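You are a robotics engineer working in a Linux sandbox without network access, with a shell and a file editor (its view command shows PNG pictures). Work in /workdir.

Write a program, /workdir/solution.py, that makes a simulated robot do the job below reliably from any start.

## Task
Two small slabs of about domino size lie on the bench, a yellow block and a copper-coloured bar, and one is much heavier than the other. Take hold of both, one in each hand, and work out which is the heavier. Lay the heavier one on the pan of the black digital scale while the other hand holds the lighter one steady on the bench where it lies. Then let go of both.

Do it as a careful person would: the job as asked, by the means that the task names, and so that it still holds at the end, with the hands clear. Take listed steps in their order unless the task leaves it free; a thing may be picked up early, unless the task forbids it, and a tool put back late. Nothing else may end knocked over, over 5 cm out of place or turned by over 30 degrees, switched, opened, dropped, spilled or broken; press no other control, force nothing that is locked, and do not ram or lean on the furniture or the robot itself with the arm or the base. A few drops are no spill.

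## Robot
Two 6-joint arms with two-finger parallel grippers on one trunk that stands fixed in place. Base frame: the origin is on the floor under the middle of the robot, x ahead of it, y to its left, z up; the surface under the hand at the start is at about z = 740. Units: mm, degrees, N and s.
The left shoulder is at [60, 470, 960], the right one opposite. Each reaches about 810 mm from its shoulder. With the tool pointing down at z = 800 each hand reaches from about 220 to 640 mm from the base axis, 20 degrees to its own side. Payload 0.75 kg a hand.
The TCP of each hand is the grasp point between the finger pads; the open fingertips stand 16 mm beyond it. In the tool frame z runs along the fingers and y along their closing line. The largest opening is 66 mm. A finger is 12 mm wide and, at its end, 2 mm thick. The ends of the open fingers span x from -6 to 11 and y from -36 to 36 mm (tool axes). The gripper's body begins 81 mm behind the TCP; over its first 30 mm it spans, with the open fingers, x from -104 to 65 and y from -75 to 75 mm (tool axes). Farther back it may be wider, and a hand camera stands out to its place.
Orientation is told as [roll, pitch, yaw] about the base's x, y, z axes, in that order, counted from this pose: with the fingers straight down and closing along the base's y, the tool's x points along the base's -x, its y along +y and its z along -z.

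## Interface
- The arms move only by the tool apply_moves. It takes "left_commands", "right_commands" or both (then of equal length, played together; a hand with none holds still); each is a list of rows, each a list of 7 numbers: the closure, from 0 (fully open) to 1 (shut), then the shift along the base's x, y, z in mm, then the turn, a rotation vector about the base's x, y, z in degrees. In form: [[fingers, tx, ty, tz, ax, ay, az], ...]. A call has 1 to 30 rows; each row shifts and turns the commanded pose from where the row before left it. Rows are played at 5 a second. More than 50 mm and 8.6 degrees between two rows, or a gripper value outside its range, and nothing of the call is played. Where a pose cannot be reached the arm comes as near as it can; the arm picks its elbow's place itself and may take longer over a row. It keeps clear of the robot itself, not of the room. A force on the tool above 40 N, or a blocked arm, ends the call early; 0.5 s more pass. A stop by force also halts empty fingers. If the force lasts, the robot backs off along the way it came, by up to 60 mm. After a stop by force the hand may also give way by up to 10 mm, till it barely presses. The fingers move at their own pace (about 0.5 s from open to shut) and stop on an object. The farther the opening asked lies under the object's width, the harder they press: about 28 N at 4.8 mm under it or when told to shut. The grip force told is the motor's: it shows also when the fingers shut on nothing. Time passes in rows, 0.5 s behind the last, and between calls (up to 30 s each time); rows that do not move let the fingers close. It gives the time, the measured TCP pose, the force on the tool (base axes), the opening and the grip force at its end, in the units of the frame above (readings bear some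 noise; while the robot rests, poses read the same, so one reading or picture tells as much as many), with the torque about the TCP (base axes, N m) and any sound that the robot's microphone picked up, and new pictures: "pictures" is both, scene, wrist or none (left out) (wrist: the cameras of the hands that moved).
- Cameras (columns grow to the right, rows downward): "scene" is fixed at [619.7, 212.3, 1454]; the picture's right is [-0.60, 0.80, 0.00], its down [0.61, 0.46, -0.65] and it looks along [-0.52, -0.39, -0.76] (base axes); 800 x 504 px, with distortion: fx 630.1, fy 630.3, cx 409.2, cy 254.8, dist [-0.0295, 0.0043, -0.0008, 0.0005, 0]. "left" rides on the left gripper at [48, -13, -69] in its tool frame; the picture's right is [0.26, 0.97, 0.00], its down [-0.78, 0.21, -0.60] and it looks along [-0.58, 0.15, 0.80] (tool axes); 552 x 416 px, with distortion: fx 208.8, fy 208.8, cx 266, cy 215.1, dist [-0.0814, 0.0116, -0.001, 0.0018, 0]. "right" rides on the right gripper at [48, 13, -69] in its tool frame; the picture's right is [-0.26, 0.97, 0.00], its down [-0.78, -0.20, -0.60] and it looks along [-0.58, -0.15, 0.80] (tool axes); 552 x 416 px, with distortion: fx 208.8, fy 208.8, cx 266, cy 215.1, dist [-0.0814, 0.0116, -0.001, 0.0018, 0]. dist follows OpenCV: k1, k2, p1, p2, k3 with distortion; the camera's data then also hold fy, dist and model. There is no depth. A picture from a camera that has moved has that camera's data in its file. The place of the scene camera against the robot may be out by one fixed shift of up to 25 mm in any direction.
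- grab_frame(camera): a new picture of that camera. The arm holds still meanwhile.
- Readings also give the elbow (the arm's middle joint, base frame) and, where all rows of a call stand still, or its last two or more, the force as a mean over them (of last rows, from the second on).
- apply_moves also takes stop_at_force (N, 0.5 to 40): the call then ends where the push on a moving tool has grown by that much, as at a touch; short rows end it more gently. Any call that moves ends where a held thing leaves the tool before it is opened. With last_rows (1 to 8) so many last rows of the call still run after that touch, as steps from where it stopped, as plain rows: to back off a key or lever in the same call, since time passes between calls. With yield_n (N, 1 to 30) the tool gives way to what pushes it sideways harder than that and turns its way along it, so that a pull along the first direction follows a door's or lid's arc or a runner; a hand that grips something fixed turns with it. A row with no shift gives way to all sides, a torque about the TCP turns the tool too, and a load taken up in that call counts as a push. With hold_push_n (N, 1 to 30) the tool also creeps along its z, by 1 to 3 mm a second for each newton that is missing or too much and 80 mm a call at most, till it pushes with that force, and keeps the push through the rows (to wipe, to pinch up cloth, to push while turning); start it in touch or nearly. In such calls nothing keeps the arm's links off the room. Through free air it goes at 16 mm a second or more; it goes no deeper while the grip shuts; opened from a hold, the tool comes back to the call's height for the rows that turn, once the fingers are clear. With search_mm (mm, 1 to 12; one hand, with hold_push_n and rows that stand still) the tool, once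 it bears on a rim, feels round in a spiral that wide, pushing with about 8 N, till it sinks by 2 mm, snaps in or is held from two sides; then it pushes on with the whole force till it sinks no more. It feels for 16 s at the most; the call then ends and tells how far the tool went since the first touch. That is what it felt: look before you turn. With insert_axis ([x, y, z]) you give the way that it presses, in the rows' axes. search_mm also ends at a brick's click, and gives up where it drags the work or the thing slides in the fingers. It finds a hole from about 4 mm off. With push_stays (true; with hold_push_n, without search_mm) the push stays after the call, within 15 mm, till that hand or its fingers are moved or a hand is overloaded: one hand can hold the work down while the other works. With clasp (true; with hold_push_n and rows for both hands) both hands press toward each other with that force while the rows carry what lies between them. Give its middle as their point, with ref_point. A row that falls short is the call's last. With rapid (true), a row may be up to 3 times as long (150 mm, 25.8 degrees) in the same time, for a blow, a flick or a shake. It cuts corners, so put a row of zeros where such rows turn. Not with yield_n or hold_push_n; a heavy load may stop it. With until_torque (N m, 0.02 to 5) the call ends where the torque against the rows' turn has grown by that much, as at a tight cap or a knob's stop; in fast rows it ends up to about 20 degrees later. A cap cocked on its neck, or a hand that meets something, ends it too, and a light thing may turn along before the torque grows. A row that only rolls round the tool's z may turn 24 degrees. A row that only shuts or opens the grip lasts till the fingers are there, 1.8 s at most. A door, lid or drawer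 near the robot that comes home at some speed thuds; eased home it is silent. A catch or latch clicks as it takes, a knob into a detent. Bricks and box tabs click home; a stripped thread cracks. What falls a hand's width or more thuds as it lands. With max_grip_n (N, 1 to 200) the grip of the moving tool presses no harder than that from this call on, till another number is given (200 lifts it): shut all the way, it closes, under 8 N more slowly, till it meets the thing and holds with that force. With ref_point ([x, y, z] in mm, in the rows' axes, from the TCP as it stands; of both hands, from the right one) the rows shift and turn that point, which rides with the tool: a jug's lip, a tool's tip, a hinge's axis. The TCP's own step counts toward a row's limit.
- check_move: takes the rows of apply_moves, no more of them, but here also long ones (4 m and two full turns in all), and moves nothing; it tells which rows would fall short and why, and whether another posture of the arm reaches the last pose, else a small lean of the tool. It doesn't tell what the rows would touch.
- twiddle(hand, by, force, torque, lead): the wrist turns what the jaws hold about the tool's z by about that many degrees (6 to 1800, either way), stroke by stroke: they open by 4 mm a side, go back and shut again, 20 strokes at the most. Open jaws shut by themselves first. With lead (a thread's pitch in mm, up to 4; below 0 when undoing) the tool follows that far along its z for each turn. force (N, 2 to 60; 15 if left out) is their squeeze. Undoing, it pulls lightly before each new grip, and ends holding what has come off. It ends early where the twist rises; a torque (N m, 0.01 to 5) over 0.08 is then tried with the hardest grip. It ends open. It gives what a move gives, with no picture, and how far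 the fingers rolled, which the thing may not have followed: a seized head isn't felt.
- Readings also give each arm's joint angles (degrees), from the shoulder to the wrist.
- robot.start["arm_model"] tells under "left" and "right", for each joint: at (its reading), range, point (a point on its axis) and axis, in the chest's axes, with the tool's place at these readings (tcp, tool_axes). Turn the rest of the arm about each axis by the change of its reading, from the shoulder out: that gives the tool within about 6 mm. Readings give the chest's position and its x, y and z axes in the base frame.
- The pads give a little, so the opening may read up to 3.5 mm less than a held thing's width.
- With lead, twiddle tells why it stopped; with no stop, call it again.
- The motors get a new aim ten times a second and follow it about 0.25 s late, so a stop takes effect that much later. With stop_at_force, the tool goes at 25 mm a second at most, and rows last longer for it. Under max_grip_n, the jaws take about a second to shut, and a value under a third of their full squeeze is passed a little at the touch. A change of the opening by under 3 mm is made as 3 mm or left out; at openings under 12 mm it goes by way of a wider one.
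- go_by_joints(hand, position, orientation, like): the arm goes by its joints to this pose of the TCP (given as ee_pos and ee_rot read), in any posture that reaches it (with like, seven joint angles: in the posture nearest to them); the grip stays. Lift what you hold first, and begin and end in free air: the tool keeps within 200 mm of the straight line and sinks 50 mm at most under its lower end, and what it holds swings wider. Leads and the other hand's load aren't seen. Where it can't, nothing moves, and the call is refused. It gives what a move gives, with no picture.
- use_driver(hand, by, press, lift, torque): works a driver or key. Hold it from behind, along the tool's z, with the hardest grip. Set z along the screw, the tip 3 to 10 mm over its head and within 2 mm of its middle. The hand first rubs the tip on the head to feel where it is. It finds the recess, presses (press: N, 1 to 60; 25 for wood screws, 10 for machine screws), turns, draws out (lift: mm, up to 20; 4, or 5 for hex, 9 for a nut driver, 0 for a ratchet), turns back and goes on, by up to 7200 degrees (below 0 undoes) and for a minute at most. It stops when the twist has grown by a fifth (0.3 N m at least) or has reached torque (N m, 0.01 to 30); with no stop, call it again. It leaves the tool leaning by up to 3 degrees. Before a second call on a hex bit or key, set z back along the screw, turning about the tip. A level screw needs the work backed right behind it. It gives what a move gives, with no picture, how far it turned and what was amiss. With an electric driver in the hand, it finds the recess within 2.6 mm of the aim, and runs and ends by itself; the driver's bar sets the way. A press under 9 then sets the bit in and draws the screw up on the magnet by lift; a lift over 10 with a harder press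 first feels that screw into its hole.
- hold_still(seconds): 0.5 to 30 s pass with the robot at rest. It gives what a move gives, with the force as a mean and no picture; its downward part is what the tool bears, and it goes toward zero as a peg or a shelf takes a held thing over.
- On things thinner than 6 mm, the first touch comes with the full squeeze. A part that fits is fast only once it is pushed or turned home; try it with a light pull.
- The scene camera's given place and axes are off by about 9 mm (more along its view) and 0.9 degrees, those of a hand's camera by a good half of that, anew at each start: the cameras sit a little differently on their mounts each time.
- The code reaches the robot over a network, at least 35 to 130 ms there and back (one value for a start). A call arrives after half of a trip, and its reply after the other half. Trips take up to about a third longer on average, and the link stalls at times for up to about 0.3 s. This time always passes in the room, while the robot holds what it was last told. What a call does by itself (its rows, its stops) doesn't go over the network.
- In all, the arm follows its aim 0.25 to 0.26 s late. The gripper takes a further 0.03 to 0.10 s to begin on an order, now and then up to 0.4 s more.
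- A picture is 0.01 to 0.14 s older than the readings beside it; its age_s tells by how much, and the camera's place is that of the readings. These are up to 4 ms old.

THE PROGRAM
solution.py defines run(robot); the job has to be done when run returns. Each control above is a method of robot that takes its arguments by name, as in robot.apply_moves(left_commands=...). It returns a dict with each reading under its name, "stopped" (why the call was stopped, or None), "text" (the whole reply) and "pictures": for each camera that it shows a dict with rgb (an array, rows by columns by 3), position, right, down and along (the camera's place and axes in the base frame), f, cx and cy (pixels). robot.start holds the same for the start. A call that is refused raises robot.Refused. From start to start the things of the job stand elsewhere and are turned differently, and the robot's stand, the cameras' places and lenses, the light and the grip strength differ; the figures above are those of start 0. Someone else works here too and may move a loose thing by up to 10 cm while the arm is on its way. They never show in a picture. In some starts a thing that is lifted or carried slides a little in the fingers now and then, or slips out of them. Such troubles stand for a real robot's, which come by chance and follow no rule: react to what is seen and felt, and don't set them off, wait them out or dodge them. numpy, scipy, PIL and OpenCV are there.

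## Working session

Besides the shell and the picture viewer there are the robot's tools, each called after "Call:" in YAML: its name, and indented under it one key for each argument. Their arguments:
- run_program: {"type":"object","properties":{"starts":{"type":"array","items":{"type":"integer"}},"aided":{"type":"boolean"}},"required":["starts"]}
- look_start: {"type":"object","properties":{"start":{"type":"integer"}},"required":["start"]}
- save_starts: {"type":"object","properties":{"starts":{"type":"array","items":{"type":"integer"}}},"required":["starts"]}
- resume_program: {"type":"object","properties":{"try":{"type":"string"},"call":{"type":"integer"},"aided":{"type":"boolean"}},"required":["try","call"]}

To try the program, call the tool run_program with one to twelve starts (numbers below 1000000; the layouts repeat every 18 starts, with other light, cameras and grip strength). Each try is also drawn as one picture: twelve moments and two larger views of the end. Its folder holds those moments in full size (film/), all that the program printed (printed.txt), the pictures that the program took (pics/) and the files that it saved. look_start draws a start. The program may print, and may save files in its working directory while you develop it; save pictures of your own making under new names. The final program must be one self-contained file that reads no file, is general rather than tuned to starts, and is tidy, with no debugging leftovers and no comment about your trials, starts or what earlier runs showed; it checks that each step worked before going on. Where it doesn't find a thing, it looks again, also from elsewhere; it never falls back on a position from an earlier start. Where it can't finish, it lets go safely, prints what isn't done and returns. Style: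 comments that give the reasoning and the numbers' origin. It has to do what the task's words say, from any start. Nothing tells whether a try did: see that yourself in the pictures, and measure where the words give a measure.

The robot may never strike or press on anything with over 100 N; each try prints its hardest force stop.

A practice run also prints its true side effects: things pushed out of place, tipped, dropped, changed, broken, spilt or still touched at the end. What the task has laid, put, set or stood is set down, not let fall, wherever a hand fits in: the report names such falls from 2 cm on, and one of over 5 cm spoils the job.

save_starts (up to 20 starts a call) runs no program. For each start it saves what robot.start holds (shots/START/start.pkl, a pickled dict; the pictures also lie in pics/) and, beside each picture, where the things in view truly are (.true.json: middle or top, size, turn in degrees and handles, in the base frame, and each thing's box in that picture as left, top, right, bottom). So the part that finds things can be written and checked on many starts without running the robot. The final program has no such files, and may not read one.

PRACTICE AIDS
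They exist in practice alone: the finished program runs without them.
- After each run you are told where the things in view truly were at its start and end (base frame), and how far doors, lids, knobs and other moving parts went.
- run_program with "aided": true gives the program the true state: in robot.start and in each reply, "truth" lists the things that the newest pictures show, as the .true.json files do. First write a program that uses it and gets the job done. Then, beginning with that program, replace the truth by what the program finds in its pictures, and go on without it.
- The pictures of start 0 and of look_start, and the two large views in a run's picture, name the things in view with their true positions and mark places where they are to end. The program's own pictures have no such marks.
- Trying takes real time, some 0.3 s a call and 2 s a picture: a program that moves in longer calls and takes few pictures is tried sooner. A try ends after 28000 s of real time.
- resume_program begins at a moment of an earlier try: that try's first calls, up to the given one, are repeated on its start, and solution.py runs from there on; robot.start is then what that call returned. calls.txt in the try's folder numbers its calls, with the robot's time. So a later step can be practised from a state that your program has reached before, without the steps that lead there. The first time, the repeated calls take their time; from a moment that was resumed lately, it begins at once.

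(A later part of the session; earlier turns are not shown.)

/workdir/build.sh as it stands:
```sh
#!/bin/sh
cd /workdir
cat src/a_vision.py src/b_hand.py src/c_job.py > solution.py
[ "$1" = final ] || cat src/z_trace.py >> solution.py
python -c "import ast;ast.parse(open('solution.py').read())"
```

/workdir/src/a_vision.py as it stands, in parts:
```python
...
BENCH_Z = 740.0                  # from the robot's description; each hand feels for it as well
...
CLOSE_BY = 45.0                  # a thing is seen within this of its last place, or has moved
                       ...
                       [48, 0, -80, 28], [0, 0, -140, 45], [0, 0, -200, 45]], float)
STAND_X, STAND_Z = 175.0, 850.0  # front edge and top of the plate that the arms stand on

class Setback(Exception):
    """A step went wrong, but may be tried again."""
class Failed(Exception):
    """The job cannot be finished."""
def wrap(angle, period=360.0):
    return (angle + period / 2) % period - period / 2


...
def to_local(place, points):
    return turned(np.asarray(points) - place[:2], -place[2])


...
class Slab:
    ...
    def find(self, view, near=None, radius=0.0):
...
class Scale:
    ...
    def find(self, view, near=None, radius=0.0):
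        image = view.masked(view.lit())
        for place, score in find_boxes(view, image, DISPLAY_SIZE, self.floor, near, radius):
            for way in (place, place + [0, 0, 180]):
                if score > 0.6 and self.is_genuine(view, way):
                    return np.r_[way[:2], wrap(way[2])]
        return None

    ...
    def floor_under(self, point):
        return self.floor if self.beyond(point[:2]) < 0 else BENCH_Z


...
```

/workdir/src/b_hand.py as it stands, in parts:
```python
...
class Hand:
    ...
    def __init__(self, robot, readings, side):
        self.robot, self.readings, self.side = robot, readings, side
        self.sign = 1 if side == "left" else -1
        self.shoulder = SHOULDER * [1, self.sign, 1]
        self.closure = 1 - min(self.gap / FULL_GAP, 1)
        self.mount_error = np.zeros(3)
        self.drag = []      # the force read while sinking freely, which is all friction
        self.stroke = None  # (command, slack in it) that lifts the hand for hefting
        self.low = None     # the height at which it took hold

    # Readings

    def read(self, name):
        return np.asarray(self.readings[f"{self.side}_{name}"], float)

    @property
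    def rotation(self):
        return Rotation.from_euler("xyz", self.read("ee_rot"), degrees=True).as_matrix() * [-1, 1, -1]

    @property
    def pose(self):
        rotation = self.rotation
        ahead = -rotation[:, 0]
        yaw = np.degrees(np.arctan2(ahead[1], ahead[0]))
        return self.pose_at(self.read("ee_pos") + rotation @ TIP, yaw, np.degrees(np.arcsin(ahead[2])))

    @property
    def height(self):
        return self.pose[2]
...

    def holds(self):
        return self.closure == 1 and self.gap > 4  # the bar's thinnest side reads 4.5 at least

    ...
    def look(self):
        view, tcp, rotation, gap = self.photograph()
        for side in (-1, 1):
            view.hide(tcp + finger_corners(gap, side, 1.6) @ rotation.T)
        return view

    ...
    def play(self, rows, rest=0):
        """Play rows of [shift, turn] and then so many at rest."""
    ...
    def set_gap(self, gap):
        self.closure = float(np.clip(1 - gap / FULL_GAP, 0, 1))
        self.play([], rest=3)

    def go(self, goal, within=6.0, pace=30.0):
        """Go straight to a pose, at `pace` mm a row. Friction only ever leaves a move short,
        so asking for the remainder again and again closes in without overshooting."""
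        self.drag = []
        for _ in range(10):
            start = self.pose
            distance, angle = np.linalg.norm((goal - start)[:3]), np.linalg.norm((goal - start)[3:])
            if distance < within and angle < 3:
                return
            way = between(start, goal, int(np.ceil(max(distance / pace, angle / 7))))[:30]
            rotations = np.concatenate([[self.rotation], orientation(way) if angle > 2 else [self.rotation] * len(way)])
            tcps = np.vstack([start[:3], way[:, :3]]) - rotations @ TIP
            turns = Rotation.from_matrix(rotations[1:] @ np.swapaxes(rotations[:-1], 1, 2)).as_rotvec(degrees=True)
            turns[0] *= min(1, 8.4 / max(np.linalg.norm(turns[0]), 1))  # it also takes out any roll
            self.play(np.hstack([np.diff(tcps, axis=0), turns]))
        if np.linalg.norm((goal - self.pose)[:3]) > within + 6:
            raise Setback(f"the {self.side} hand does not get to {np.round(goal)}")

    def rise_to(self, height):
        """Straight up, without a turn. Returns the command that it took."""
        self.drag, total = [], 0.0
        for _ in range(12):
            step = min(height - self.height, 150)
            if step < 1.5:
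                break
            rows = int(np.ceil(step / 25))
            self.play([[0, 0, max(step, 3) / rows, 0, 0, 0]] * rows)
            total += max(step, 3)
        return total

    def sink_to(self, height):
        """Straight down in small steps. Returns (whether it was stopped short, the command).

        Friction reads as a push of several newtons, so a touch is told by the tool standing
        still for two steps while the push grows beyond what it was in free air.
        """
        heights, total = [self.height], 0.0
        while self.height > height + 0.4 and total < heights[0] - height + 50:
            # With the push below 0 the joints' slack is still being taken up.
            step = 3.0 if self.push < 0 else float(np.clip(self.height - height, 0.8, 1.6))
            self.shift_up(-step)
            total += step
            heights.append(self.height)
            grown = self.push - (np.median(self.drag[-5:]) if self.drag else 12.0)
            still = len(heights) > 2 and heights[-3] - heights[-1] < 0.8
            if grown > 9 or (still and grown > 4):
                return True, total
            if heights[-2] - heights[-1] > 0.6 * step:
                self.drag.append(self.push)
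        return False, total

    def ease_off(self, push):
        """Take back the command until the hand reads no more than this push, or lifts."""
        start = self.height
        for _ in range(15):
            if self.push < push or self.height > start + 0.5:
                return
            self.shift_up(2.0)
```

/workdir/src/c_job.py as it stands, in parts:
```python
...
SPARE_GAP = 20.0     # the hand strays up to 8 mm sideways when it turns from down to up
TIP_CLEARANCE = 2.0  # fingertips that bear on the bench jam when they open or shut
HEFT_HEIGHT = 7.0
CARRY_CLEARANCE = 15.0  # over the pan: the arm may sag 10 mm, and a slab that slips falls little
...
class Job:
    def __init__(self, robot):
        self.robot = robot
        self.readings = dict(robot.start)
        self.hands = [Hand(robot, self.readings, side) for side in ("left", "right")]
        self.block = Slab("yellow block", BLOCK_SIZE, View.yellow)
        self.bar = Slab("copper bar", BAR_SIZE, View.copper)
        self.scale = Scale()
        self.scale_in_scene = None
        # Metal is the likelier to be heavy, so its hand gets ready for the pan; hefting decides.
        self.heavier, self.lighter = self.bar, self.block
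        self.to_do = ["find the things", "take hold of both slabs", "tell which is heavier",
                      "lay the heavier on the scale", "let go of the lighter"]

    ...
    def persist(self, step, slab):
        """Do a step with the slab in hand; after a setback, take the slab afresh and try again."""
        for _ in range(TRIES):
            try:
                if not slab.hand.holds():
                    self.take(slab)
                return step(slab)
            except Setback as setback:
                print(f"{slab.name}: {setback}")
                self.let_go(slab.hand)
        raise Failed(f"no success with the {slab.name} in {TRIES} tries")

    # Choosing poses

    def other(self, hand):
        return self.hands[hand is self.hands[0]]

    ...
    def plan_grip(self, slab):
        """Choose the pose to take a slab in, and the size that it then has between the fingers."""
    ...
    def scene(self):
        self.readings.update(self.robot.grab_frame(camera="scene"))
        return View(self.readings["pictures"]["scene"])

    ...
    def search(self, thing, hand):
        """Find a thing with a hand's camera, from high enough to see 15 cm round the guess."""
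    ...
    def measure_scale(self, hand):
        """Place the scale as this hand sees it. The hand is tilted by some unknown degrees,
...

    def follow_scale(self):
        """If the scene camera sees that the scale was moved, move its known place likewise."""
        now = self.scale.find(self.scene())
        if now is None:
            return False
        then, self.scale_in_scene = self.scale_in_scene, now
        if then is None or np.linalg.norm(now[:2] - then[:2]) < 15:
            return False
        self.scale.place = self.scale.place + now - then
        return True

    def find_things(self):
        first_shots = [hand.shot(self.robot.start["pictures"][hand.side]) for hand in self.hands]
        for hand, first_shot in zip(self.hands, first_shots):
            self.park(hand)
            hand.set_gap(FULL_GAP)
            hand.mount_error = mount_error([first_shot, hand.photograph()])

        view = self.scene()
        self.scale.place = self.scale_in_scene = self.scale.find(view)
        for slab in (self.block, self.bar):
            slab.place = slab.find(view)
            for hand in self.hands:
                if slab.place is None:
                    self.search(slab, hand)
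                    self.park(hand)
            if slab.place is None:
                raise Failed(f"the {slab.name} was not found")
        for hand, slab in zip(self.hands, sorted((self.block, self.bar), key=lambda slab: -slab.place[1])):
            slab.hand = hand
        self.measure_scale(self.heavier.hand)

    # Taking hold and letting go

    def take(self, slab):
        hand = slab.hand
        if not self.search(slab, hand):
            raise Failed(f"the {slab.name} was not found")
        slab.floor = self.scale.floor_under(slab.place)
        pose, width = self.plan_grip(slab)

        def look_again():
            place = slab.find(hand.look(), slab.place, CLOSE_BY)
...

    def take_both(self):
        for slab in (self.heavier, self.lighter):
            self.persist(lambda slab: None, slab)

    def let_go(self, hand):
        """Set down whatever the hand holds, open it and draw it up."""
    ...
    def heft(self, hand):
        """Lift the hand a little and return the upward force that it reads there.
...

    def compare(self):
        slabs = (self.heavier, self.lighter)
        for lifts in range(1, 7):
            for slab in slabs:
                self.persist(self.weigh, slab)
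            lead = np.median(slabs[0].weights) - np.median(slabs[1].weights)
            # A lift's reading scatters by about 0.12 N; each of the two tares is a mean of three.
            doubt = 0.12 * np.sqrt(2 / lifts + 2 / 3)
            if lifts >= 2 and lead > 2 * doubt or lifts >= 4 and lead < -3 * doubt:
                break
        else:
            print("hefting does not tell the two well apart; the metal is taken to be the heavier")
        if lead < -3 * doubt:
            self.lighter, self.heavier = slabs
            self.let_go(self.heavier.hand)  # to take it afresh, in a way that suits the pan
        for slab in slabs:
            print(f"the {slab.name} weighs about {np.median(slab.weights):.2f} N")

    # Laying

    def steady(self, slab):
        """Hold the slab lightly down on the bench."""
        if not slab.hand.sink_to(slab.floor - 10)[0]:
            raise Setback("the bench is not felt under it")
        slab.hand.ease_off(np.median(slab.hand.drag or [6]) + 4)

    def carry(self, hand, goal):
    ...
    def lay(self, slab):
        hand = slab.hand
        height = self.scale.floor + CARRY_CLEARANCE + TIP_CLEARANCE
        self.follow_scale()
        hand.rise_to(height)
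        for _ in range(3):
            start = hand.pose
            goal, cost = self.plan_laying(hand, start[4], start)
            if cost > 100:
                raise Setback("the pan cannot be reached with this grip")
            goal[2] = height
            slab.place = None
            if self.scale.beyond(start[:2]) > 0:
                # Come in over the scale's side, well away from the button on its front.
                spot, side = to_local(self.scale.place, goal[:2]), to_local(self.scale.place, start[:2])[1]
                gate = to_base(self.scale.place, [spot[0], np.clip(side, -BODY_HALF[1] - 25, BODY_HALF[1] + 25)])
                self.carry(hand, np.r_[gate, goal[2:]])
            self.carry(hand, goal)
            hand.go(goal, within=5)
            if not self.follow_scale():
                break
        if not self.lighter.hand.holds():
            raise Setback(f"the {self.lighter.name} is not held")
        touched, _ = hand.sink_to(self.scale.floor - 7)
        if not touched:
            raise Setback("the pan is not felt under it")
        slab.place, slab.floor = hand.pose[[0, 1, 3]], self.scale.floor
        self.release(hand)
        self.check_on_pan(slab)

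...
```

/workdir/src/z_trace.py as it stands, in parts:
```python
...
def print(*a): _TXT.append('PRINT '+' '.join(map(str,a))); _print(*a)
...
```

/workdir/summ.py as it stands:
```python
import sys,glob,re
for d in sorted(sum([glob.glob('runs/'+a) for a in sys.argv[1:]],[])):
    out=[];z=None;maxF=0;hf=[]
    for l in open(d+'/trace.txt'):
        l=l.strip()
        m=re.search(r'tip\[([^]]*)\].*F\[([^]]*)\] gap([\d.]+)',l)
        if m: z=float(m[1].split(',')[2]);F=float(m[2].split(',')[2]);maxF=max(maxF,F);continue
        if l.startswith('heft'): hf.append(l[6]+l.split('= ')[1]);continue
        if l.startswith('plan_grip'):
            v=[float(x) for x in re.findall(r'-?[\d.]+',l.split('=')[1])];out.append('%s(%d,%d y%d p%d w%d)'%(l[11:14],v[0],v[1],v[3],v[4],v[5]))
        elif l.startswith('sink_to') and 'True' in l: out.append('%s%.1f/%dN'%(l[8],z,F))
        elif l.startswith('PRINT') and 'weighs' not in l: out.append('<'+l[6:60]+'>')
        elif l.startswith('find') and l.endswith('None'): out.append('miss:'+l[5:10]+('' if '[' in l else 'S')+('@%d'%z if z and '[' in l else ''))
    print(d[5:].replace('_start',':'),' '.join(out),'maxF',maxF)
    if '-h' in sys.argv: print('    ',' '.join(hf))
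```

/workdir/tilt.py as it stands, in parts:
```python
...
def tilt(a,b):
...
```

View /workdir/view/a.png

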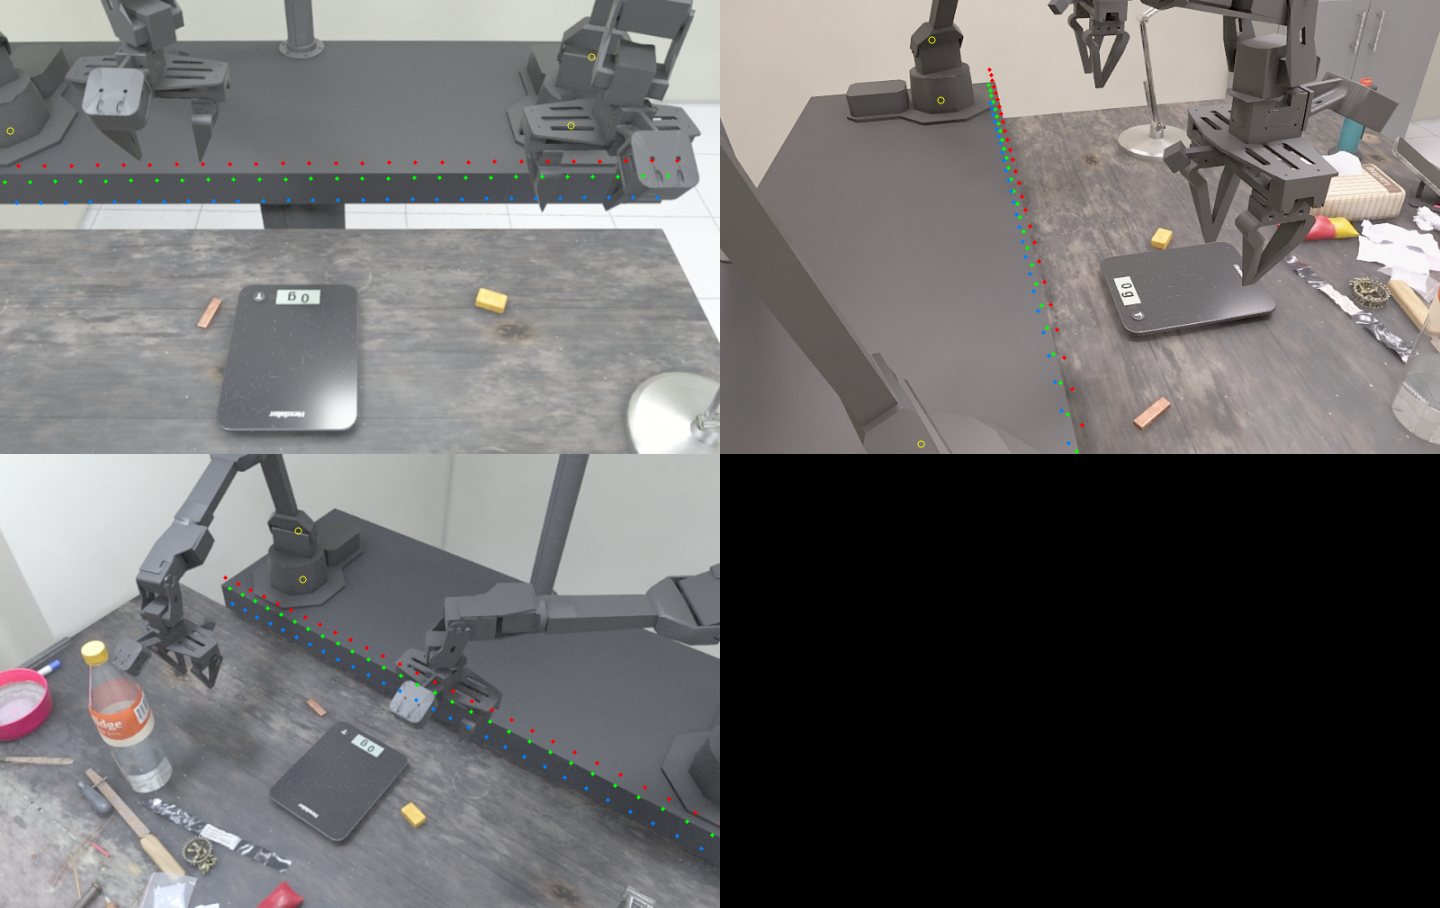

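```bash
cd /workdir && python - <<'E'
def sub(f,*pairs):
    s=open(f).read()
    for a,b in pairs:
        assert s.count(a)==1,(s.count(a),a)
        s=s.replace(a,b)
    open(f,'w').write(s)
sub('src/a_vision.py',('STAND_X, STAND_Z = 175.0, 850.0','STAND_X, STAND_Z = 170.0, 835.0'))
sub('src/b_hand.py',
('''            self.play(np.hstack([np.diff(tcps, axis=0), turns]))
''','''            self.play(np.hstack([np.diff(tcps, axis=0), turns]))
            if self.push > 20:  # twice the most that friction gives
                raise Setback(f"the {self.side} hand meets something on its way")
'''),
('''            grown = self.push - (np.median(self.drag[-5:]) if self.drag else 12.0)
            still = len(heights) > 2 and heights[-3] - heights[-1] < 0.8
            if grown > 9 or (still and grown > 4):
                return True, total
            if heights[-2] - heights[-1] > 0.6 * step:
''','''            grown = self.push - self.friction
            still = len(heights) > 2 and heights[-3] - heights[-1] < 0.8
            if grown > 11 or (still and grown > 6):
                return True, total
            if heights[-2] - heights[-1] > 0.6 * step and self.push > 3:
'''),
('''    def holds(self):''','''    @property
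    def friction(self):
        """What the push reads when the hand sinks through free air: 4 to 8 N, by posture."""
        return np.median(self.drag[-5:]) if self.drag else 8.0

    def holds(self):'''),
('''        self.drag = []      # the force read while sinking freely, which is all friction
''','''        self.drag = []      # the pushes read while sinking freely in this posture
'''),
('''        self.drag, total = [], 0.0
''','''        total = 0.0
'''))
s=open('src/c_job.py').read()
def between_(s,a,b,new):
    i=s.index(a);j=s.index(b,i);return s[:i]+new+s[j:]
s=between_(s,'    def follow_scale','    def find_things','''    def follow_scale(self):
        """If the scene camera sees that the scale was moved, move its known place likewise."""
        then = self.scale_in_scene
        now = None if then is None else self.scale.find(self.scene(), then, 120)
        if now is None or np.linalg.norm(now[:2] - then[:2]) < 15 or abs(wrap(now[2] - then[2])) > 45:
            return False
        self.scale.place = self.scale.place + now - then
        self.scale_in_scene = now
        return True

''')
s=s.replace("self.scale.place = self.scale_in_scene = self.scale.find(view)","self.scale.place = self.scale.find(view)")
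s=s.replace('''            slab.hand = hand
        self.measure_scale(self.heavier.hand)
''','''            slab.hand = hand
''')
s=between_(s,'    def take(self','    def take_both','''    def follow(self, slab):
        place = slab.find(slab.hand.look(), slab.place, CLOSE_BY)
        if place is None:
            raise Setback("it is no longer seen where it lay")
        slab.place = place

    def check_between_fingers(self, slab):
        self.follow(slab)
        along, across = to_local(slab.hand.pose[[0, 1, 3]], slab.place[:2])
        if abs(along) > 12 or abs(across) > SPARE_GAP / 2:
            raise Setback("it does not lie between the fingers")

    def straddle(self, slab, pose, width):
        """Bring the open fingers down on both sides of the slab until they feel the surface."""
        hand = slab.hand
        # Each look is nearer and so truer; it also shows if someone has moved the slab.
        for height, within in ((100, 10), (55, 6), (30, 4)):
            pose[2] = slab.floor + height
            hand.go(pose, within)
            self.follow(slab)
            pose[:2] = slab.place[:2]
            pose[3] += wrap(slab.place[2] - pose[3], 90)
        hand.set_gap(width + SPARE_GAP)
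        hand.go(pose, within=2.5)
        slab.spoilt_yaws.append(pose[3])  # until the grip has come off
        pose[2] = slab.floor + 15
        hand.go(pose, within=3, pace=8)
        # A pitched hand feels the surface up to 10 mm early: by a fingertip's corner and its tilt.
        if not hand.sink_to(BENCH_Z - 10)[0] or hand.height > slab.floor + 12:
            raise Setback(f"the fingers did not meet the surface beside it (z = {hand.height:.0f})")
        slab.floor = self.scale.floor if hand.height > BENCH_Z + 12 else BENCH_Z

    def take(self, slab):
        hand = slab.hand
        if slab is self.heavier:
            self.measure_scale(hand)
        if not self.search(slab, hand):
            raise Failed(f"the {slab.name} was not found")
        if slab is self.heavier:
            self.scale_in_scene = self.scale.find(self.scene(), self.scale.place, 100)
        slab.floor = self.scale.floor_under(slab.place)
        pose, width = self.plan_grip(slab)
        self.straddle(slab, pose, width)

        # Lifting off and coming back shows how long a command a heft needs in this posture.
        hand.low = hand.height + TIP_CLEARANCE
        hand.rise_to(hand.low + HEFT_HEIGHT + 1)
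        top = hand.height
        command = hand.sink_to(hand.low)[1]
        hand.stroke = command, command - (top - hand.height)
        self.check_between_fingers(slab)
        if not self.compared:
            slab.tare = np.mean([self.heft(hand) for _ in range(3)])
            self.check_between_fingers(slab)

        hand.set_gap(0)
        if not hand.holds() or hand.gap > width + 5:
            raise Setback(f"the fingers shut to {hand.gap:.0f} mm")
        slab.spoilt_yaws.pop()

''')
s=between_(s,'    def compare','    # Laying','''    def heft_both(self):
        """By how many times its own doubt the slab taken for the heavier outweighs the other."""
        slabs = (self.heavier, self.lighter)
        for slab in slabs:
            slab.weights = []
        for lifts in range(1, 6):
            for slab in slabs:
                self.persist(self.weigh, slab)
            # A lift's reading scatters by about 0.15 N; each of the two tares is a mean of three.
            doubt = 0.15 * np.sqrt(2 / lifts + 2 / 3)
            lead = (np.median(slabs[0].weights) - np.median(slabs[1].weights)) / doubt
            if lifts > 1 and abs(lead) > 2:
                break
        print("hefted:", ", ".join(f"{slab.name} {np.median(slab.weights):.2f} N" for slab in slabs))
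        return lead

    def compare(self):
        lead = self.heft_both()
        if lead < 1:  # no clear answer, or a surprising one: make sure with fresh grips and tares
            for hand in self.hands:
                self.let_go(hand)
            self.take_both()
            lead = (lead + self.heft_both()) / np.sqrt(2)
        self.compared = True
        if lead < -2:
            self.heavier, self.lighter = self.lighter, self.heavier
            self.let_go(self.heavier.hand)  # to take it afresh, in a way that suits the pan
        elif lead < 1:
            print("hefting does not tell the two apart; the metal is taken to be the heavier")

''')
s=s.replace('''        self.heavier, self.lighter = self.bar, self.block
''','''        self.heavier, self.lighter = self.bar, self.block
        self.compared = False
''')
s=s.replace('''                print(f"{slab.name}: {setback}")
''','''                print(f"{slab.name}: {setback}")
                if slab.hand.closure == 1:  # it was in the hand, and will be found below it
                    slab.place = slab.hand.pose[[0, 1, 3]]
                    slab.floor = self.scale.floor_under(slab.place)
''')
s=s.replace("slab.hand.ease_off(np.median(slab.hand.drag or [6]) + 4)","slab.hand.ease_off(slab.hand.friction + 4)")
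s=s.replace("height = self.scale.floor + CARRY_CLEARANCE + TIP_CLEARANCE","height = hand.low + self.scale.floor - slab.floor + CARRY_CLEARANCE")
s=s.replace("            slab.place = None\n            if self.scale.beyond","            if self.scale.beyond")
open('src/c_job.py','w').write(s)
E
./build.sh; sed -i "s/'weighs' not in l/True/" summ.py
```

```text
(no output)
```

Call:
run_program:
  starts: [207,209,216,218,222,224,226,228,230,231]

```text
start 207: the program ran to its end; ended at 336 s after 341 calls; force stops 0; side effects: none; picture: runs/010_start207/film.png
truly, at the start (base frame, mm): beeswax block middle [460.0, 216.0, 747.0], turned 54.0 degrees; copper ingot middle [334.0, -89.0, 744.0], turned -33.0 degrees; kitchen scale pan top [508.0, 46.0, 758.0], turned -90.0 degrees; kitchen scale tare button middle [404.0, -9.0, 759.0], slid to -0.0 (shut 0.0, open 2.0); kitchen scale middle [490.0, 46.0, 749.0], turned -90.0 degrees; long plastic wrapper middle [705.0, -213.0, 743.0], its own corners [[744.0, -363.0, 746.0], [688.0, -60.0, 740.0], [663.0, -64.0, 742.0], [719.0, -366.0, 740.0]], 100% lying open; brass filigree ornament middle [747.0, -190.0, 749.0], turned 82.0 degrees; red and yellow snack bag middle [763.0, -31.0, 753.0]
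truly, at the end (base frame, mm): beeswax block middle [462.0, 215.0, 747.0], turned 54.0 degrees; copper ingot middle [482.0, 29.0, 762.0], turned 50.0 degrees; kitchen scale pan top [508.0, 46.0, 758.0], turned -90.0 degrees; lid middle [688.0, -393.0, 1053.0], turned 90.0 degrees; water bottle middle [688.0, -393.0, 899.0], turned 90.0 degrees; kitchen scale tare button middle [404.0, -9.0, 759.0], slid to -0.0 (shut 0.0, open 2.0); kitchen scale middle [490.0, 46.0, 749.0], turned -90.0 degrees; desk lamp middle [709.0, 536.0, 968.0], turned 90.0 degrees
truly, parts that move: kitchen scale tare button slides from 0 (shut) to 2 (open) mm: -0 at the start, -0 to -0 on the way, -0 at the end; desk lamp switch slides from 0 (shut) to 2 (open) mm: -0 at the start, -0 to -0 on the way, -0 at the end
copper bar: the right hand lost what it held
hefted: copper bar 0.74 N, yellow block 0.09 N
done: the copper bar lies on the scale
calls 341 t 336.3

start 209: the program ran to its end; ended at 310 s after 332 calls; force stops 0; side effects: none; picture: runs/010_start209/film.png
truly, at the start (base frame, mm): beeswax block middle [469.0, 279.0, 747.0], turned -84.0 degrees; copper ingot middle [333.0, -135.0, 744.0], turned 41.0 degrees; kitchen scale pan top [424.0, 50.0, 758.0], turned -90.0 degrees; kitchen scale tare button middle [320.0, -5.0, 759.0], slid to -0.0 (shut 0.0, open 2.0); kitchen scale middle [406.0, 50.0, 749.0], turned -90.0 degrees; lid middle [638.0, -343.0, 1053.0], turned 90.0 degrees; water bottle middle [638.0, -343.0, 899.0], turned 90.0 degrees; long plastic wrapper middle [655.0, -163.0, 743.0], its own corners [[694.0, -313.0, 746.0], [638.0, -10.0, 740.0], [613.0, -14.0, 742.0], [669.0, -316.0, 740.0]], 100% lying open; desk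 lamp middle [625.0, 540.0, 968.0], turned 90.0 degrees; brass filigree ornament middle [697.0, -140.0, 749.0], turned 82.0 degrees
truly, at the end (base frame, mm): beeswax block middle [471.0, 277.0, 747.0], turned -84.0 degrees; copper ingot middle [419.0, 26.0, 762.0], turned 56.0 degrees; kitchen scale pan top [424.0, 50.0, 758.0], turned -90.0 degrees; lid middle [638.0, -343.0, 1053.0], turned 90.0 degrees; water bottle middle [638.0, -343.0, 899.0], turned 90.0 degrees; desk lamp middle [625.0, 540.0, 968.0], turned 90.0 degrees; kitchen scale middle [406.0, 50.0, 749.0], turned -90.0 degrees; kitchen scale tare button middle [320.0, -5.0, 759.0], slid to -0.0 (shut 0.0, open 2.0)
truly, parts that move: kitchen scale tare button slides from 0 (shut) to 2 (open) mm: -0 at the start, -0 to -0 on the way, -0 at the end
copper bar: the right hand lost what it held
hefted: copper bar 0.80 N, yellow block 0.25 N
done: the copper bar lies on the scale
calls 332 t 309.6

start 216: the program ran to its end; ended at 253 s after 254 calls; force stops 0; side effects: none; picture: runs/010_start216/film.png
truly, at the start (base frame, mm): beeswax block middle [348.0, 80.0, 747.0], turned -139.0 degrees; copper ingot middle [275.0, -339.0, 744.0], turned 16.0 degrees; kitchen scale pan top [408.0, -106.0, 758.0], turned -90.0 degrees; kitchen scale tare button middle [304.0, -161.0, 759.0], slid to -0.0 (shut 0.0, open 2.0); kitchen scale middle [390.0, -106.0, 749.0], turned -90.0 degrees; water bottle middle [588.0, -443.0, 899.0], turned 90.0 degrees; long plastic wrapper middle [605.0, -263.0, 743.0], its own corners [[644.0, -413.0, 746.0], [588.0, -110.0, 740.0], [563.0, -114.0, 742.0], [619.0, -416.0, 740.0]], 100% lying open; brass filigree ornament middle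 [647.0, -240.0, 749.0], turned 82.0 degrees; flat file middle [678.0, -386.0, 748.0], turned 90.0 degrees; red and yellow snack bag middle [663.0, -81.0, 753.0]; desk lamp middle [609.0, 384.0, 968.0], turned 90.0 degrees; black pin vice middle [670.0, -479.0, 752.0], turned 90.0 degrees; borax bag middle [729.0, -226.0, 745.0]; part stripped red wire middle [744.0, -436.0, 742.0], turned 90.0 degrees; striped tissue pack middle [743.0, -9.0, 768.0]; rusty steel wire stub middle [754.0, -272.0, 741.0], turned 90.0 degrees
truly, at the end (base frame, mm): beeswax block middle [349.0, 79.0, 747.0], turned -139.0 degrees; copper ingot middle [410.0, -100.0, 762.0], turned 151.0 degrees; kitchen scale pan top [408.0, -106.0, 758.0], turned -90.0 degrees; kitchen scale tare button middle [304.0, -161.0, 759.0], slid to -0.0 (shut 0.0, open 2.0); desk lamp middle [609.0, 384.0, 968.0], turned 90.0 degrees; lid middle [588.0, -443.0, 1053.0], turned 90.0 degrees; water bottle middle [588.0, -443.0, 899.0], turned 90.0 degrees; kitchen scale middle [390.0, -106.0, 749.0], turned -90.0 degrees; long plastic wrapper middle [605.0, -263.0, 743.0], its own corners [[644.0, -413.0, 746.0], [588.0, -110.0, 740.0], [563.0, -114.0, 742.0], [619.0, -416.0, 740.0]], 100% lying open; brass filigree ornament middle [647.0, -240.0, 749.0], turned 82.0 degrees
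truly, parts that move: kitchen scale tare button slides from 0 (shut) to 2 (open) mm: -0 at the start, -0 to -0 on the way, -0 at the end; desk lamp switch slides from 0 (shut) to 2 (open) mm: -0 at the start, -0 to -0 on the way, -0 at the end
hefted: copper bar 0.63 N, yellow block 0.06 N
done: the copper bar lies on the scale
calls 254 t 252.8

start 218: the program ran to its end; ended at 226 s after 235 calls; force stops 0; side effects: none; picture: runs/010_start218/film.png
truly, at the start (base frame, mm): beeswax block middle [315.0, 163.0, 747.0], turned 71.0 degrees; copper ingot middle [406.0, -228.0, 744.0], turned 2.0 degrees; kitchen scale pan top [433.0, -100.0, 758.0], turned -90.0 degrees; kitchen scale tare button middle [329.0, -155.0, 759.0], slid to -0.0 (shut 0.0, open 2.0); kitchen scale middle [415.0, -100.0, 749.0], turned -90.0 degrees; lid middle [688.0, -493.0, 1053.0], turned 90.0 degrees; water bottle middle [688.0, -493.0, 899.0], turned 90.0 degrees; long plastic wrapper middle [705.0, -313.0, 743.0], its own corners [[744.0, -463.0, 746.0], [688.0, -160.0, 740.0], [663.0, -164.0, 742.0], [719.0, -466.0, 740.0]], 100% lying open; desk lamp middle [634.0, 390.0, 968.0], turned 90.0 degrees; brass filigree ornament middle [747.0, -290.0, 749.0], turned 82.0 degrees
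truly, at the end (base frame, mm): beeswax block middle [313.0, 163.0, 747.0], turned 71.0 degrees; copper ingot middle [433.0, -102.0, 762.0], turned -57.0 degrees; kitchen scale pan top [433.0, -100.0, 758.0], turned -90.0 degrees; kitchen scale tare button middle [329.0, -155.0, 759.0], slid to -0.0 (shut 0.0, open 2.0); desk lamp middle [634.0, 390.0, 968.0], turned 90.0 degrees; kitchen scale middle [415.0, -100.0, 749.0], turned -90.0 degrees; lid middle [688.0, -493.0, 1053.0], turned 90.0 degrees; water bottle middle [688.0, -493.0, 899.0], turned 90.0 degrees
truly, parts that move: kitchen scale tare button slides from 0 (shut) to 2 (open) mm: -0 at the start, -0 to -0 on the way, -0 at the end; desk lamp switch slides from 0 (shut) to 2 (open) mm: -0 at the start, -0 to -0 on the way, -0 at the end
hefted: copper bar 0.61 N, yellow block 0.19 N
done: the copper bar lies on the scale
calls 235 t 226.0

start 222: the program ran to its end; ended at 372 s after 386 calls; force stops 0; side effects: none; picture: runs/010_start222/film.png
truly, at the start (base frame, mm): beeswax block middle [300.0, 241.0, 747.0], turned 96.0 degrees; copper ingot middle [365.0, -192.0, 744.0], turned 79.0 degrees; kitchen scale pan top [390.0, 0.0, 758.0], turned -90.0 degrees; kitchen scale tare button middle [286.0, -55.0, 759.0], slid to -0.0 (shut 0.0, open 2.0); kitchen scale middle [372.0, 0.0, 749.0], turned -90.0 degrees; long plastic wrapper middle [655.0, -213.0, 743.0], its own corners [[694.0, -363.0, 746.0], [638.0, -60.0, 740.0], [613.0, -64.0, 742.0], [669.0, -366.0, 740.0]], 100% lying open; brass filigree ornament middle [697.0, -190.0, 749.0], turned 82.0 degrees; water bottle middle [638.0, -393.0, 899.0], turned 90.0 degrees; desk lamp middle [591.0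, 490.0, 968.0], turned 90.0 degrees; red and yellow snack bag middle [713.0, -31.0, 753.0]; flat file middle [728.0, -336.0, 748.0], turned 90.0 degrees; steel parts cup middle [702.0, 320.0, 758.0], turned 90.0 degrees; borax bag middle [779.0, -176.0, 745.0]; desk lamp switch middle [519.0, 537.0, 762.0], slid to -0.0 (shut 0.0, open 2.0)
truly, at the end (base frame, mm): beeswax block middle [295.0, 170.0, 747.0], turned 93.0 degrees; copper ingot middle [392.0, 2.0, 762.0], turned 64.0 degrees; kitchen scale pan top [390.0, 0.0, 758.0], turned -90.0 degrees; desk lamp middle [591.0, 490.0, 968.0], turned 90.0 degrees; lid middle [638.0, -393.0, 1053.0], turned 90.0 degrees; kitchen scale tare button middle [286.0, -55.0, 759.0], slid to -0.0 (shut 0.0, open 2.0); water bottle middle [638.0, -393.0, 899.0], turned 90.0 degrees; kitchen scale middle [372.0, 0.0, 749.0], turned -90.0 degrees
truly, parts that move: kitchen scale tare button slides from 0 (shut) to 2 (open) mm: -0 at the start, -0 to -0 on the way, -0 at the end; desk lamp switch slides from 0 (shut) to 2 (open) mm: -0 at the start, -0 to -0 on the way, -0 at the end
yellow block: it has slid down in the fingers
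hefted: copper bar 0.55 N, yellow block 0.05 N
copper bar: the right hand lost what it held
done: the copper bar lies on the scale
calls 386 t 372.0

start 224: the program ran to its end; ended at 271 s after 282 calls; force stops 0; side effects: none; picture: runs/010_start224/film.png
truly, at the start (base frame, mm): beeswax block middle [301.0, 179.0, 747.0], turned 145.0 degrees; copper ingot middle [297.0, -227.0, 744.0], turned 51.0 degrees; kitchen scale pan top [458.0, -42.0, 758.0], turned -90.0 degrees; water bottle middle [638.0, -343.0, 899.0], turned 90.0 degrees; lid middle [638.0, -343.0, 1053.0], turned 90.0 degrees; kitchen scale tare button middle [354.0, -97.0, 759.0], slid to -0.0 (shut 0.0, open 2.0); kitchen scale middle [440.0, -42.0, 749.0], turned -90.0 degrees; long plastic wrapper middle [655.0, -163.0, 743.0], its own corners [[694.0, -313.0, 746.0], [638.0, -10.0, 740.0], [613.0, -14.0, 742.0], [669.0, -316.0, 740.0]], 100% lying open; brass filigree ornament middle [697.0, -140.0, 749.0], turned 82.0 degrees; flat file middle [728.0, -286.0, 748.0], turned 90.0 degrees; red and yellow snack bag middle [713.0, 19.0, 753.0]; black pin vice middle [720.0, -379.0, 752.0], turned 90.0 degrees; desk lamp middle [659.0, 448.0, 968.0], turned 90.0 degrees; part stripped red wire middle [794.0, -336.0, 742.0], turned 90.0 degrees; borax bag middle [779.0, -126.0, 745.0]; striped tissue pack middle [793.0, 91.0, 768.0]
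truly, at the end (base frame, mm): beeswax block middle [303.0, 180.0, 747.0], turned 146.0 degrees; copper ingot middle [452.0, -35.0, 762.0], turned -12.0 degrees; kitchen scale pan top [458.0, -42.0, 758.0], turned -90.0 degrees; lid middle [638.0, -343.0, 1053.0], turned 90.0 degrees; kitchen scale tare button middle [354.0, -97.0, 759.0], slid to -0.0 (shut 0.0, open 2.0); water bottle middle [638.0, -343.0, 899.0], turned 90.0 degrees; desk lamp middle [659.0, 448.0, 968.0], turned 90.0 degrees; kitchen scale middle [440.0, -42.0, 749.0], turned -90.0 degrees
truly, parts that move: kitchen scale tare button slides from 0 (shut) to 2 (open) mm: -0 at the start, -0 to -0 on the way, -0 at the end; desk lamp switch slides from 0 (shut) to 2 (open) mm: -0 at the start, -0 to -0 on the way, -0 at the end
copper bar: it is no longer seen where it lay
hefted: copper bar 0.67 N, yellow block 0.31 N
done: the copper bar lies on the scale
calls 282 t 271.4

start 226: the program ran to its end; ended at 313 s after 323 calls; force stops 0; side effects: none; picture: runs/010_start226/film.png
truly, at the start (base frame, mm): beeswax block middle [297.0, 134.0, 747.0], turned 16.0 degrees; copper ingot middle [407.0, -282.0, 744.0], turned 29.0 degrees; kitchen scale pan top [408.0, -35.0, 758.0], turned -90.0 degrees; kitchen scale tare button middle [304.0, -90.0, 759.0], slid to -0.0 (shut 0.0, open 2.0); water bottle middle [588.0, -393.0, 899.0], turned 90.0 degrees; kitchen scale middle [390.0, -35.0, 749.0], turned -90.0 degrees; lid middle [588.0, -393.0, 1053.0], turned 90.0 degrees; long plastic wrapper middle [605.0, -213.0, 743.0], its own corners [[644.0, -363.0, 746.0], [588.0, -60.0, 740.0], [563.0, -64.0, 742.0], [619.0, -366.0, 740.0]], 100% lying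 open; brass filigree ornament middle [647.0, -190.0, 749.0], turned 82.0 degrees; flat file middle [678.0, -336.0, 748.0], turned 90.0 degrees; red and yellow snack bag middle [663.0, -31.0, 753.0]; borax bag middle [729.0, -176.0, 745.0]; black pin vice middle [670.0, -429.0, 752.0], turned 90.0 degrees; crumpled tissue middle [749.0, -111.0, 745.0], its own corners [[770.0, -172.0, 740.0], [810.0, -108.0, 750.0], [731.0, -51.0, 742.0], [686.0, -109.0, 740.0]], 92% lying open; part stripped red wire middle [744.0, -386.0, 742.0], turned 90.0 degrees; thick copper wire middle [751.0, -358.0, 742.0], turned 90.0 degrees
truly, at the end (base frame, mm): beeswax block middle [300.0, 130.0, 747.0], turned 15.0 degrees; copper ingot middle [412.0, -33.0, 762.0], turned 67.0 degrees; kitchen scale pan top [408.0, -35.0, 758.0], turned -90.0 degrees; lid middle [588.0, -393.0, 1053.0], turned 90.0 degrees; desk lamp middle [609.0, 455.0, 968.0], turned 90.0 degrees; water bottle middle [588.0, -393.0, 899.0], turned 90.0 degrees; kitchen scale tare button middle [304.0, -90.0, 759.0], slid to -0.0 (shut 0.0, open 2.0); kitchen scale middle [390.0, -35.0, 749.0], turned -90.0 degrees; long plastic wrapper middle [605.0, -213.0, 743.0], its own corners [[644.0, -363.0, 746.0], [588.0, -60.0, 740.0], [563.0, -64.0, 742.0], [619.0, -366.0, 740.0]], 100% lying open
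truly, parts that move: kitchen scale tare button slides from 0 (shut) to 2 (open) mm: -0 at the start, -0 to -0 on the way, -0 at the end; desk lamp switch slides from 0 (shut) to 2 (open) mm: -0 at the start, -0 to -0 on the way, -0 at the end
copper bar: the right hand lost what it held
hefted: copper bar 0.60 N, yellow block 0.17 N
done: the copper bar lies on the scale
calls 323 t 313.2

start 228: the program ran to its end; ended at 240 s after 248 calls; force stops 0; side effects: none; picture: runs/010_start228/film.png
truly, at the start (base frame, mm): beeswax block middle [374.0, 53.0, 747.0], turned -106.0 degrees; copper ingot middle [278.0, -245.0, 744.0], turned -104.0 degrees; kitchen scale pan top [408.0, -97.0, 758.0], turned -90.0 degrees; lid middle [588.0, -393.0, 1053.0], turned 90.0 degrees; water bottle middle [588.0, -393.0, 899.0], turned 90.0 degrees; kitchen scale middle [390.0, -97.0, 749.0], turned -90.0 degrees; kitchen scale tare button middle [304.0, -152.0, 759.0], slid to -0.0 (shut 0.0, open 2.0); long plastic wrapper middle [605.0, -213.0, 743.0], its own corners [[644.0, -363.0, 746.0], [588.0, -60.0, 740.0], [563.0, -64.0, 742.0], [619.0, -366.0, 740.0]], 100% lying open; brass filigree ornament middle [647.0, -190.0, 749.0], turned 82.0 degrees; flat file middle [678.0, -336.0, 748.0], turned 90.0 degrees; black pin vice middle [670.0, -429.0, 752.0], turned 90.0 degrees; red and yellow snack bag middle [663.0, -31.0, 753.0]; desk lamp middle [609.0, 393.0, 968.0], turned 90.0 degrees; part stripped red wire middle [744.0, -386.0, 742.0], turned 90.0 degrees
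truly, at the end (base frame, mm): beeswax block middle [375.0, 53.0, 747.0], turned -105.0 degrees; copper ingot middle [412.0, -122.0, 762.0], turned -28.0 degrees; kitchen scale pan top [408.0, -97.0, 758.0], turned -90.0 degrees; lid middle [588.0, -393.0, 1053.0], turned 90.0 degrees; kitchen scale tare button middle [304.0, -152.0, 759.0], slid to -0.0 (shut 0.0, open 2.0); desk lamp middle [609.0, 393.0, 968.0], turned 90.0 degrees; water bottle middle [588.0, -393.0, 899.0], turned 90.0 degrees; kitchen scale middle [390.0, -97.0, 749.0], turned -90.0 degrees; long plastic wrapper middle [605.0, -213.0, 743.0], its own corners [[644.0, -363.0, 746.0], [588.0, -60.0, 740.0], [563.0, -64.0, 742.0], [619.0, -366.0, 740.0]], 100% lying open
truly, parts that move: kitchen scale tare button slides from 0 (shut) to 2 (open) mm: -0 at the start, -0 to -0 on the way, -0 at the end; desk lamp switch slides from 0 (shut) to 2 (open) mm: -0 at the start, -0 to -0 on the way, -0 at the end
hefted: copper bar 0.97 N, yellow block -0.23 N
done: the copper bar lies on the scale
calls 248 t 239.7

start 230: the program ran to its end; ended at 248 s after 257 calls; force stops 0; side effects: none; picture: runs/010_start230/film.png
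truly, at the start (base frame, mm): beeswax block middle [294.0, 127.0, 747.0], turned 107.0 degrees; copper ingot middle [292.0, -260.0, 744.0], turned -61.0 degrees; kitchen scale pan top [408.0, -34.0, 758.0], turned -90.0 degrees; water bottle middle [588.0, -393.0, 899.0], turned 90.0 degrees; lid middle [588.0, -393.0, 1053.0], turned 90.0 degrees; long plastic wrapper middle [605.0, -213.0, 743.0], its own corners [[644.0, -363.0, 746.0], [588.0, -60.0, 740.0], [563.0, -64.0, 742.0], [619.0, -366.0, 740.0]], 100% lying open; brass filigree ornament middle [647.0, -190.0, 749.0], turned 82.0 degrees; kitchen scale middle [390.0, -34.0, 749.0], turned -90.0 degrees; kitchen scale tare button middle [304.0, -89.0, 759.0], slid to -0.0 (shut 0.0, open 2.0); flat file middle [678.0, -336.0, 748.0], turned 90.0 degrees; black pin vice middle [670.0, -429.0, 752.0], turned 90.0 degrees; part stripped red wire middle [744.0, -386.0, 742.0], turned 90.0 degrees; borax bag middle [729.0, -176.0, 745.0]; thick copper wire middle [769.0, -363.0, 742.0], turned 90.0 degrees; red and yellow snack bag middle [663.0, -31.0, 753.0]; brass rod middle [798.0, -321.0, 741.0], turned 90.0 degrees
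truly, at the end (base frame, mm): beeswax block middle [294.0, 130.0, 747.0], turned 109.0 degrees; copper ingot middle [419.0, -45.0, 762.0], turned -102.0 degrees; kitchen scale pan top [408.0, -34.0, 758.0], turned -90.0 degrees; lid middle [588.0, -393.0, 1053.0], turned 90.0 degrees; desk lamp middle [609.0, 456.0, 968.0], turned 90.0 degrees; water bottle middle [588.0, -393.0, 899.0], turned 90.0 degrees; kitchen scale tare button middle [304.0, -89.0, 759.0], slid to -0.0 (shut 0.0, open 2.0); kitchen scale middle [390.0, -34.0, 749.0], turned -90.0 degrees; long plastic wrapper middle [605.0, -213.0, 743.0], its own corners [[644.0, -363.0, 746.0], [588.0, -60.0, 740.0], [563.0, -64.0, 742.0], [619.0, -366.0, 740.0]], 100% lying open
truly, parts that move: kitchen scale tare button slides from 0 (shut) to 2 (open) mm: -0 at the start, -0 to -0 on the way, -0 at the end; desk lamp switch slides from 0 (shut) to 2 (open) mm: -0 at the start, -0 to -0 on the way, -0 at the end
hefted: copper bar 0.66 N, yellow block -0.06 N
done: the copper bar lies on the scale
calls 257 t 248.1

start 231: the program ran to its end; ended at 263 s after 261 calls; force stops 0; side effects: none; picture: runs/010_start231/film.png
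truly, at the start (base frame, mm): beeswax block middle [377.0, 123.0, 747.0], turned 114.0 degrees; copper ingot middle [396.0, -262.0, 744.0], turned -25.0 degrees; kitchen scale pan top [481.0, -50.0, 758.0], turned -90.0 degrees; kitchen scale tare button middle [377.0, -105.0, 759.0], slid to -0.0 (shut 0.0, open 2.0); kitchen scale middle [463.0, -50.0, 749.0], turned -90.0 degrees; water bottle middle [738.0, -443.0, 899.0], turned 90.0 degrees; long plastic wrapper middle [755.0, -263.0, 743.0], its own corners [[794.0, -413.0, 746.0], [738.0, -110.0, 740.0], [713.0, -114.0, 742.0], [769.0, -416.0, 740.0]], 100% lying open
truly, at the end (base frame, mm): beeswax block middle [378.0, 121.0, 747.0], turned 114.0 degrees; copper ingot middle [485.0, -46.0, 762.0], turned 56.0 degrees; kitchen scale pan top [481.0, -50.0, 758.0], turned -90.0 degrees; kitchen scale tare button middle [377.0, -105.0, 759.0], slid to -0.0 (shut 0.0, open 2.0); desk lamp middle [682.0, 440.0, 968.0], turned 90.0 degrees; kitchen scale middle [463.0, -50.0, 749.0], turned -90.0 degrees
truly, parts that move: kitchen scale tare button slides from 0 (shut) to 2 (open) mm: -0 at the start, -0 to -0 on the way, -0 at the end; desk lamp switch slides from 0 (shut) to 2 (open) mm: -0 at the start, -0 to -0 on the way, -0 at the end
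hefted: copper bar 0.59 N, yellow block 0.22 N
done: the copper bar lies on the scale
calls 261 t 262.8
```

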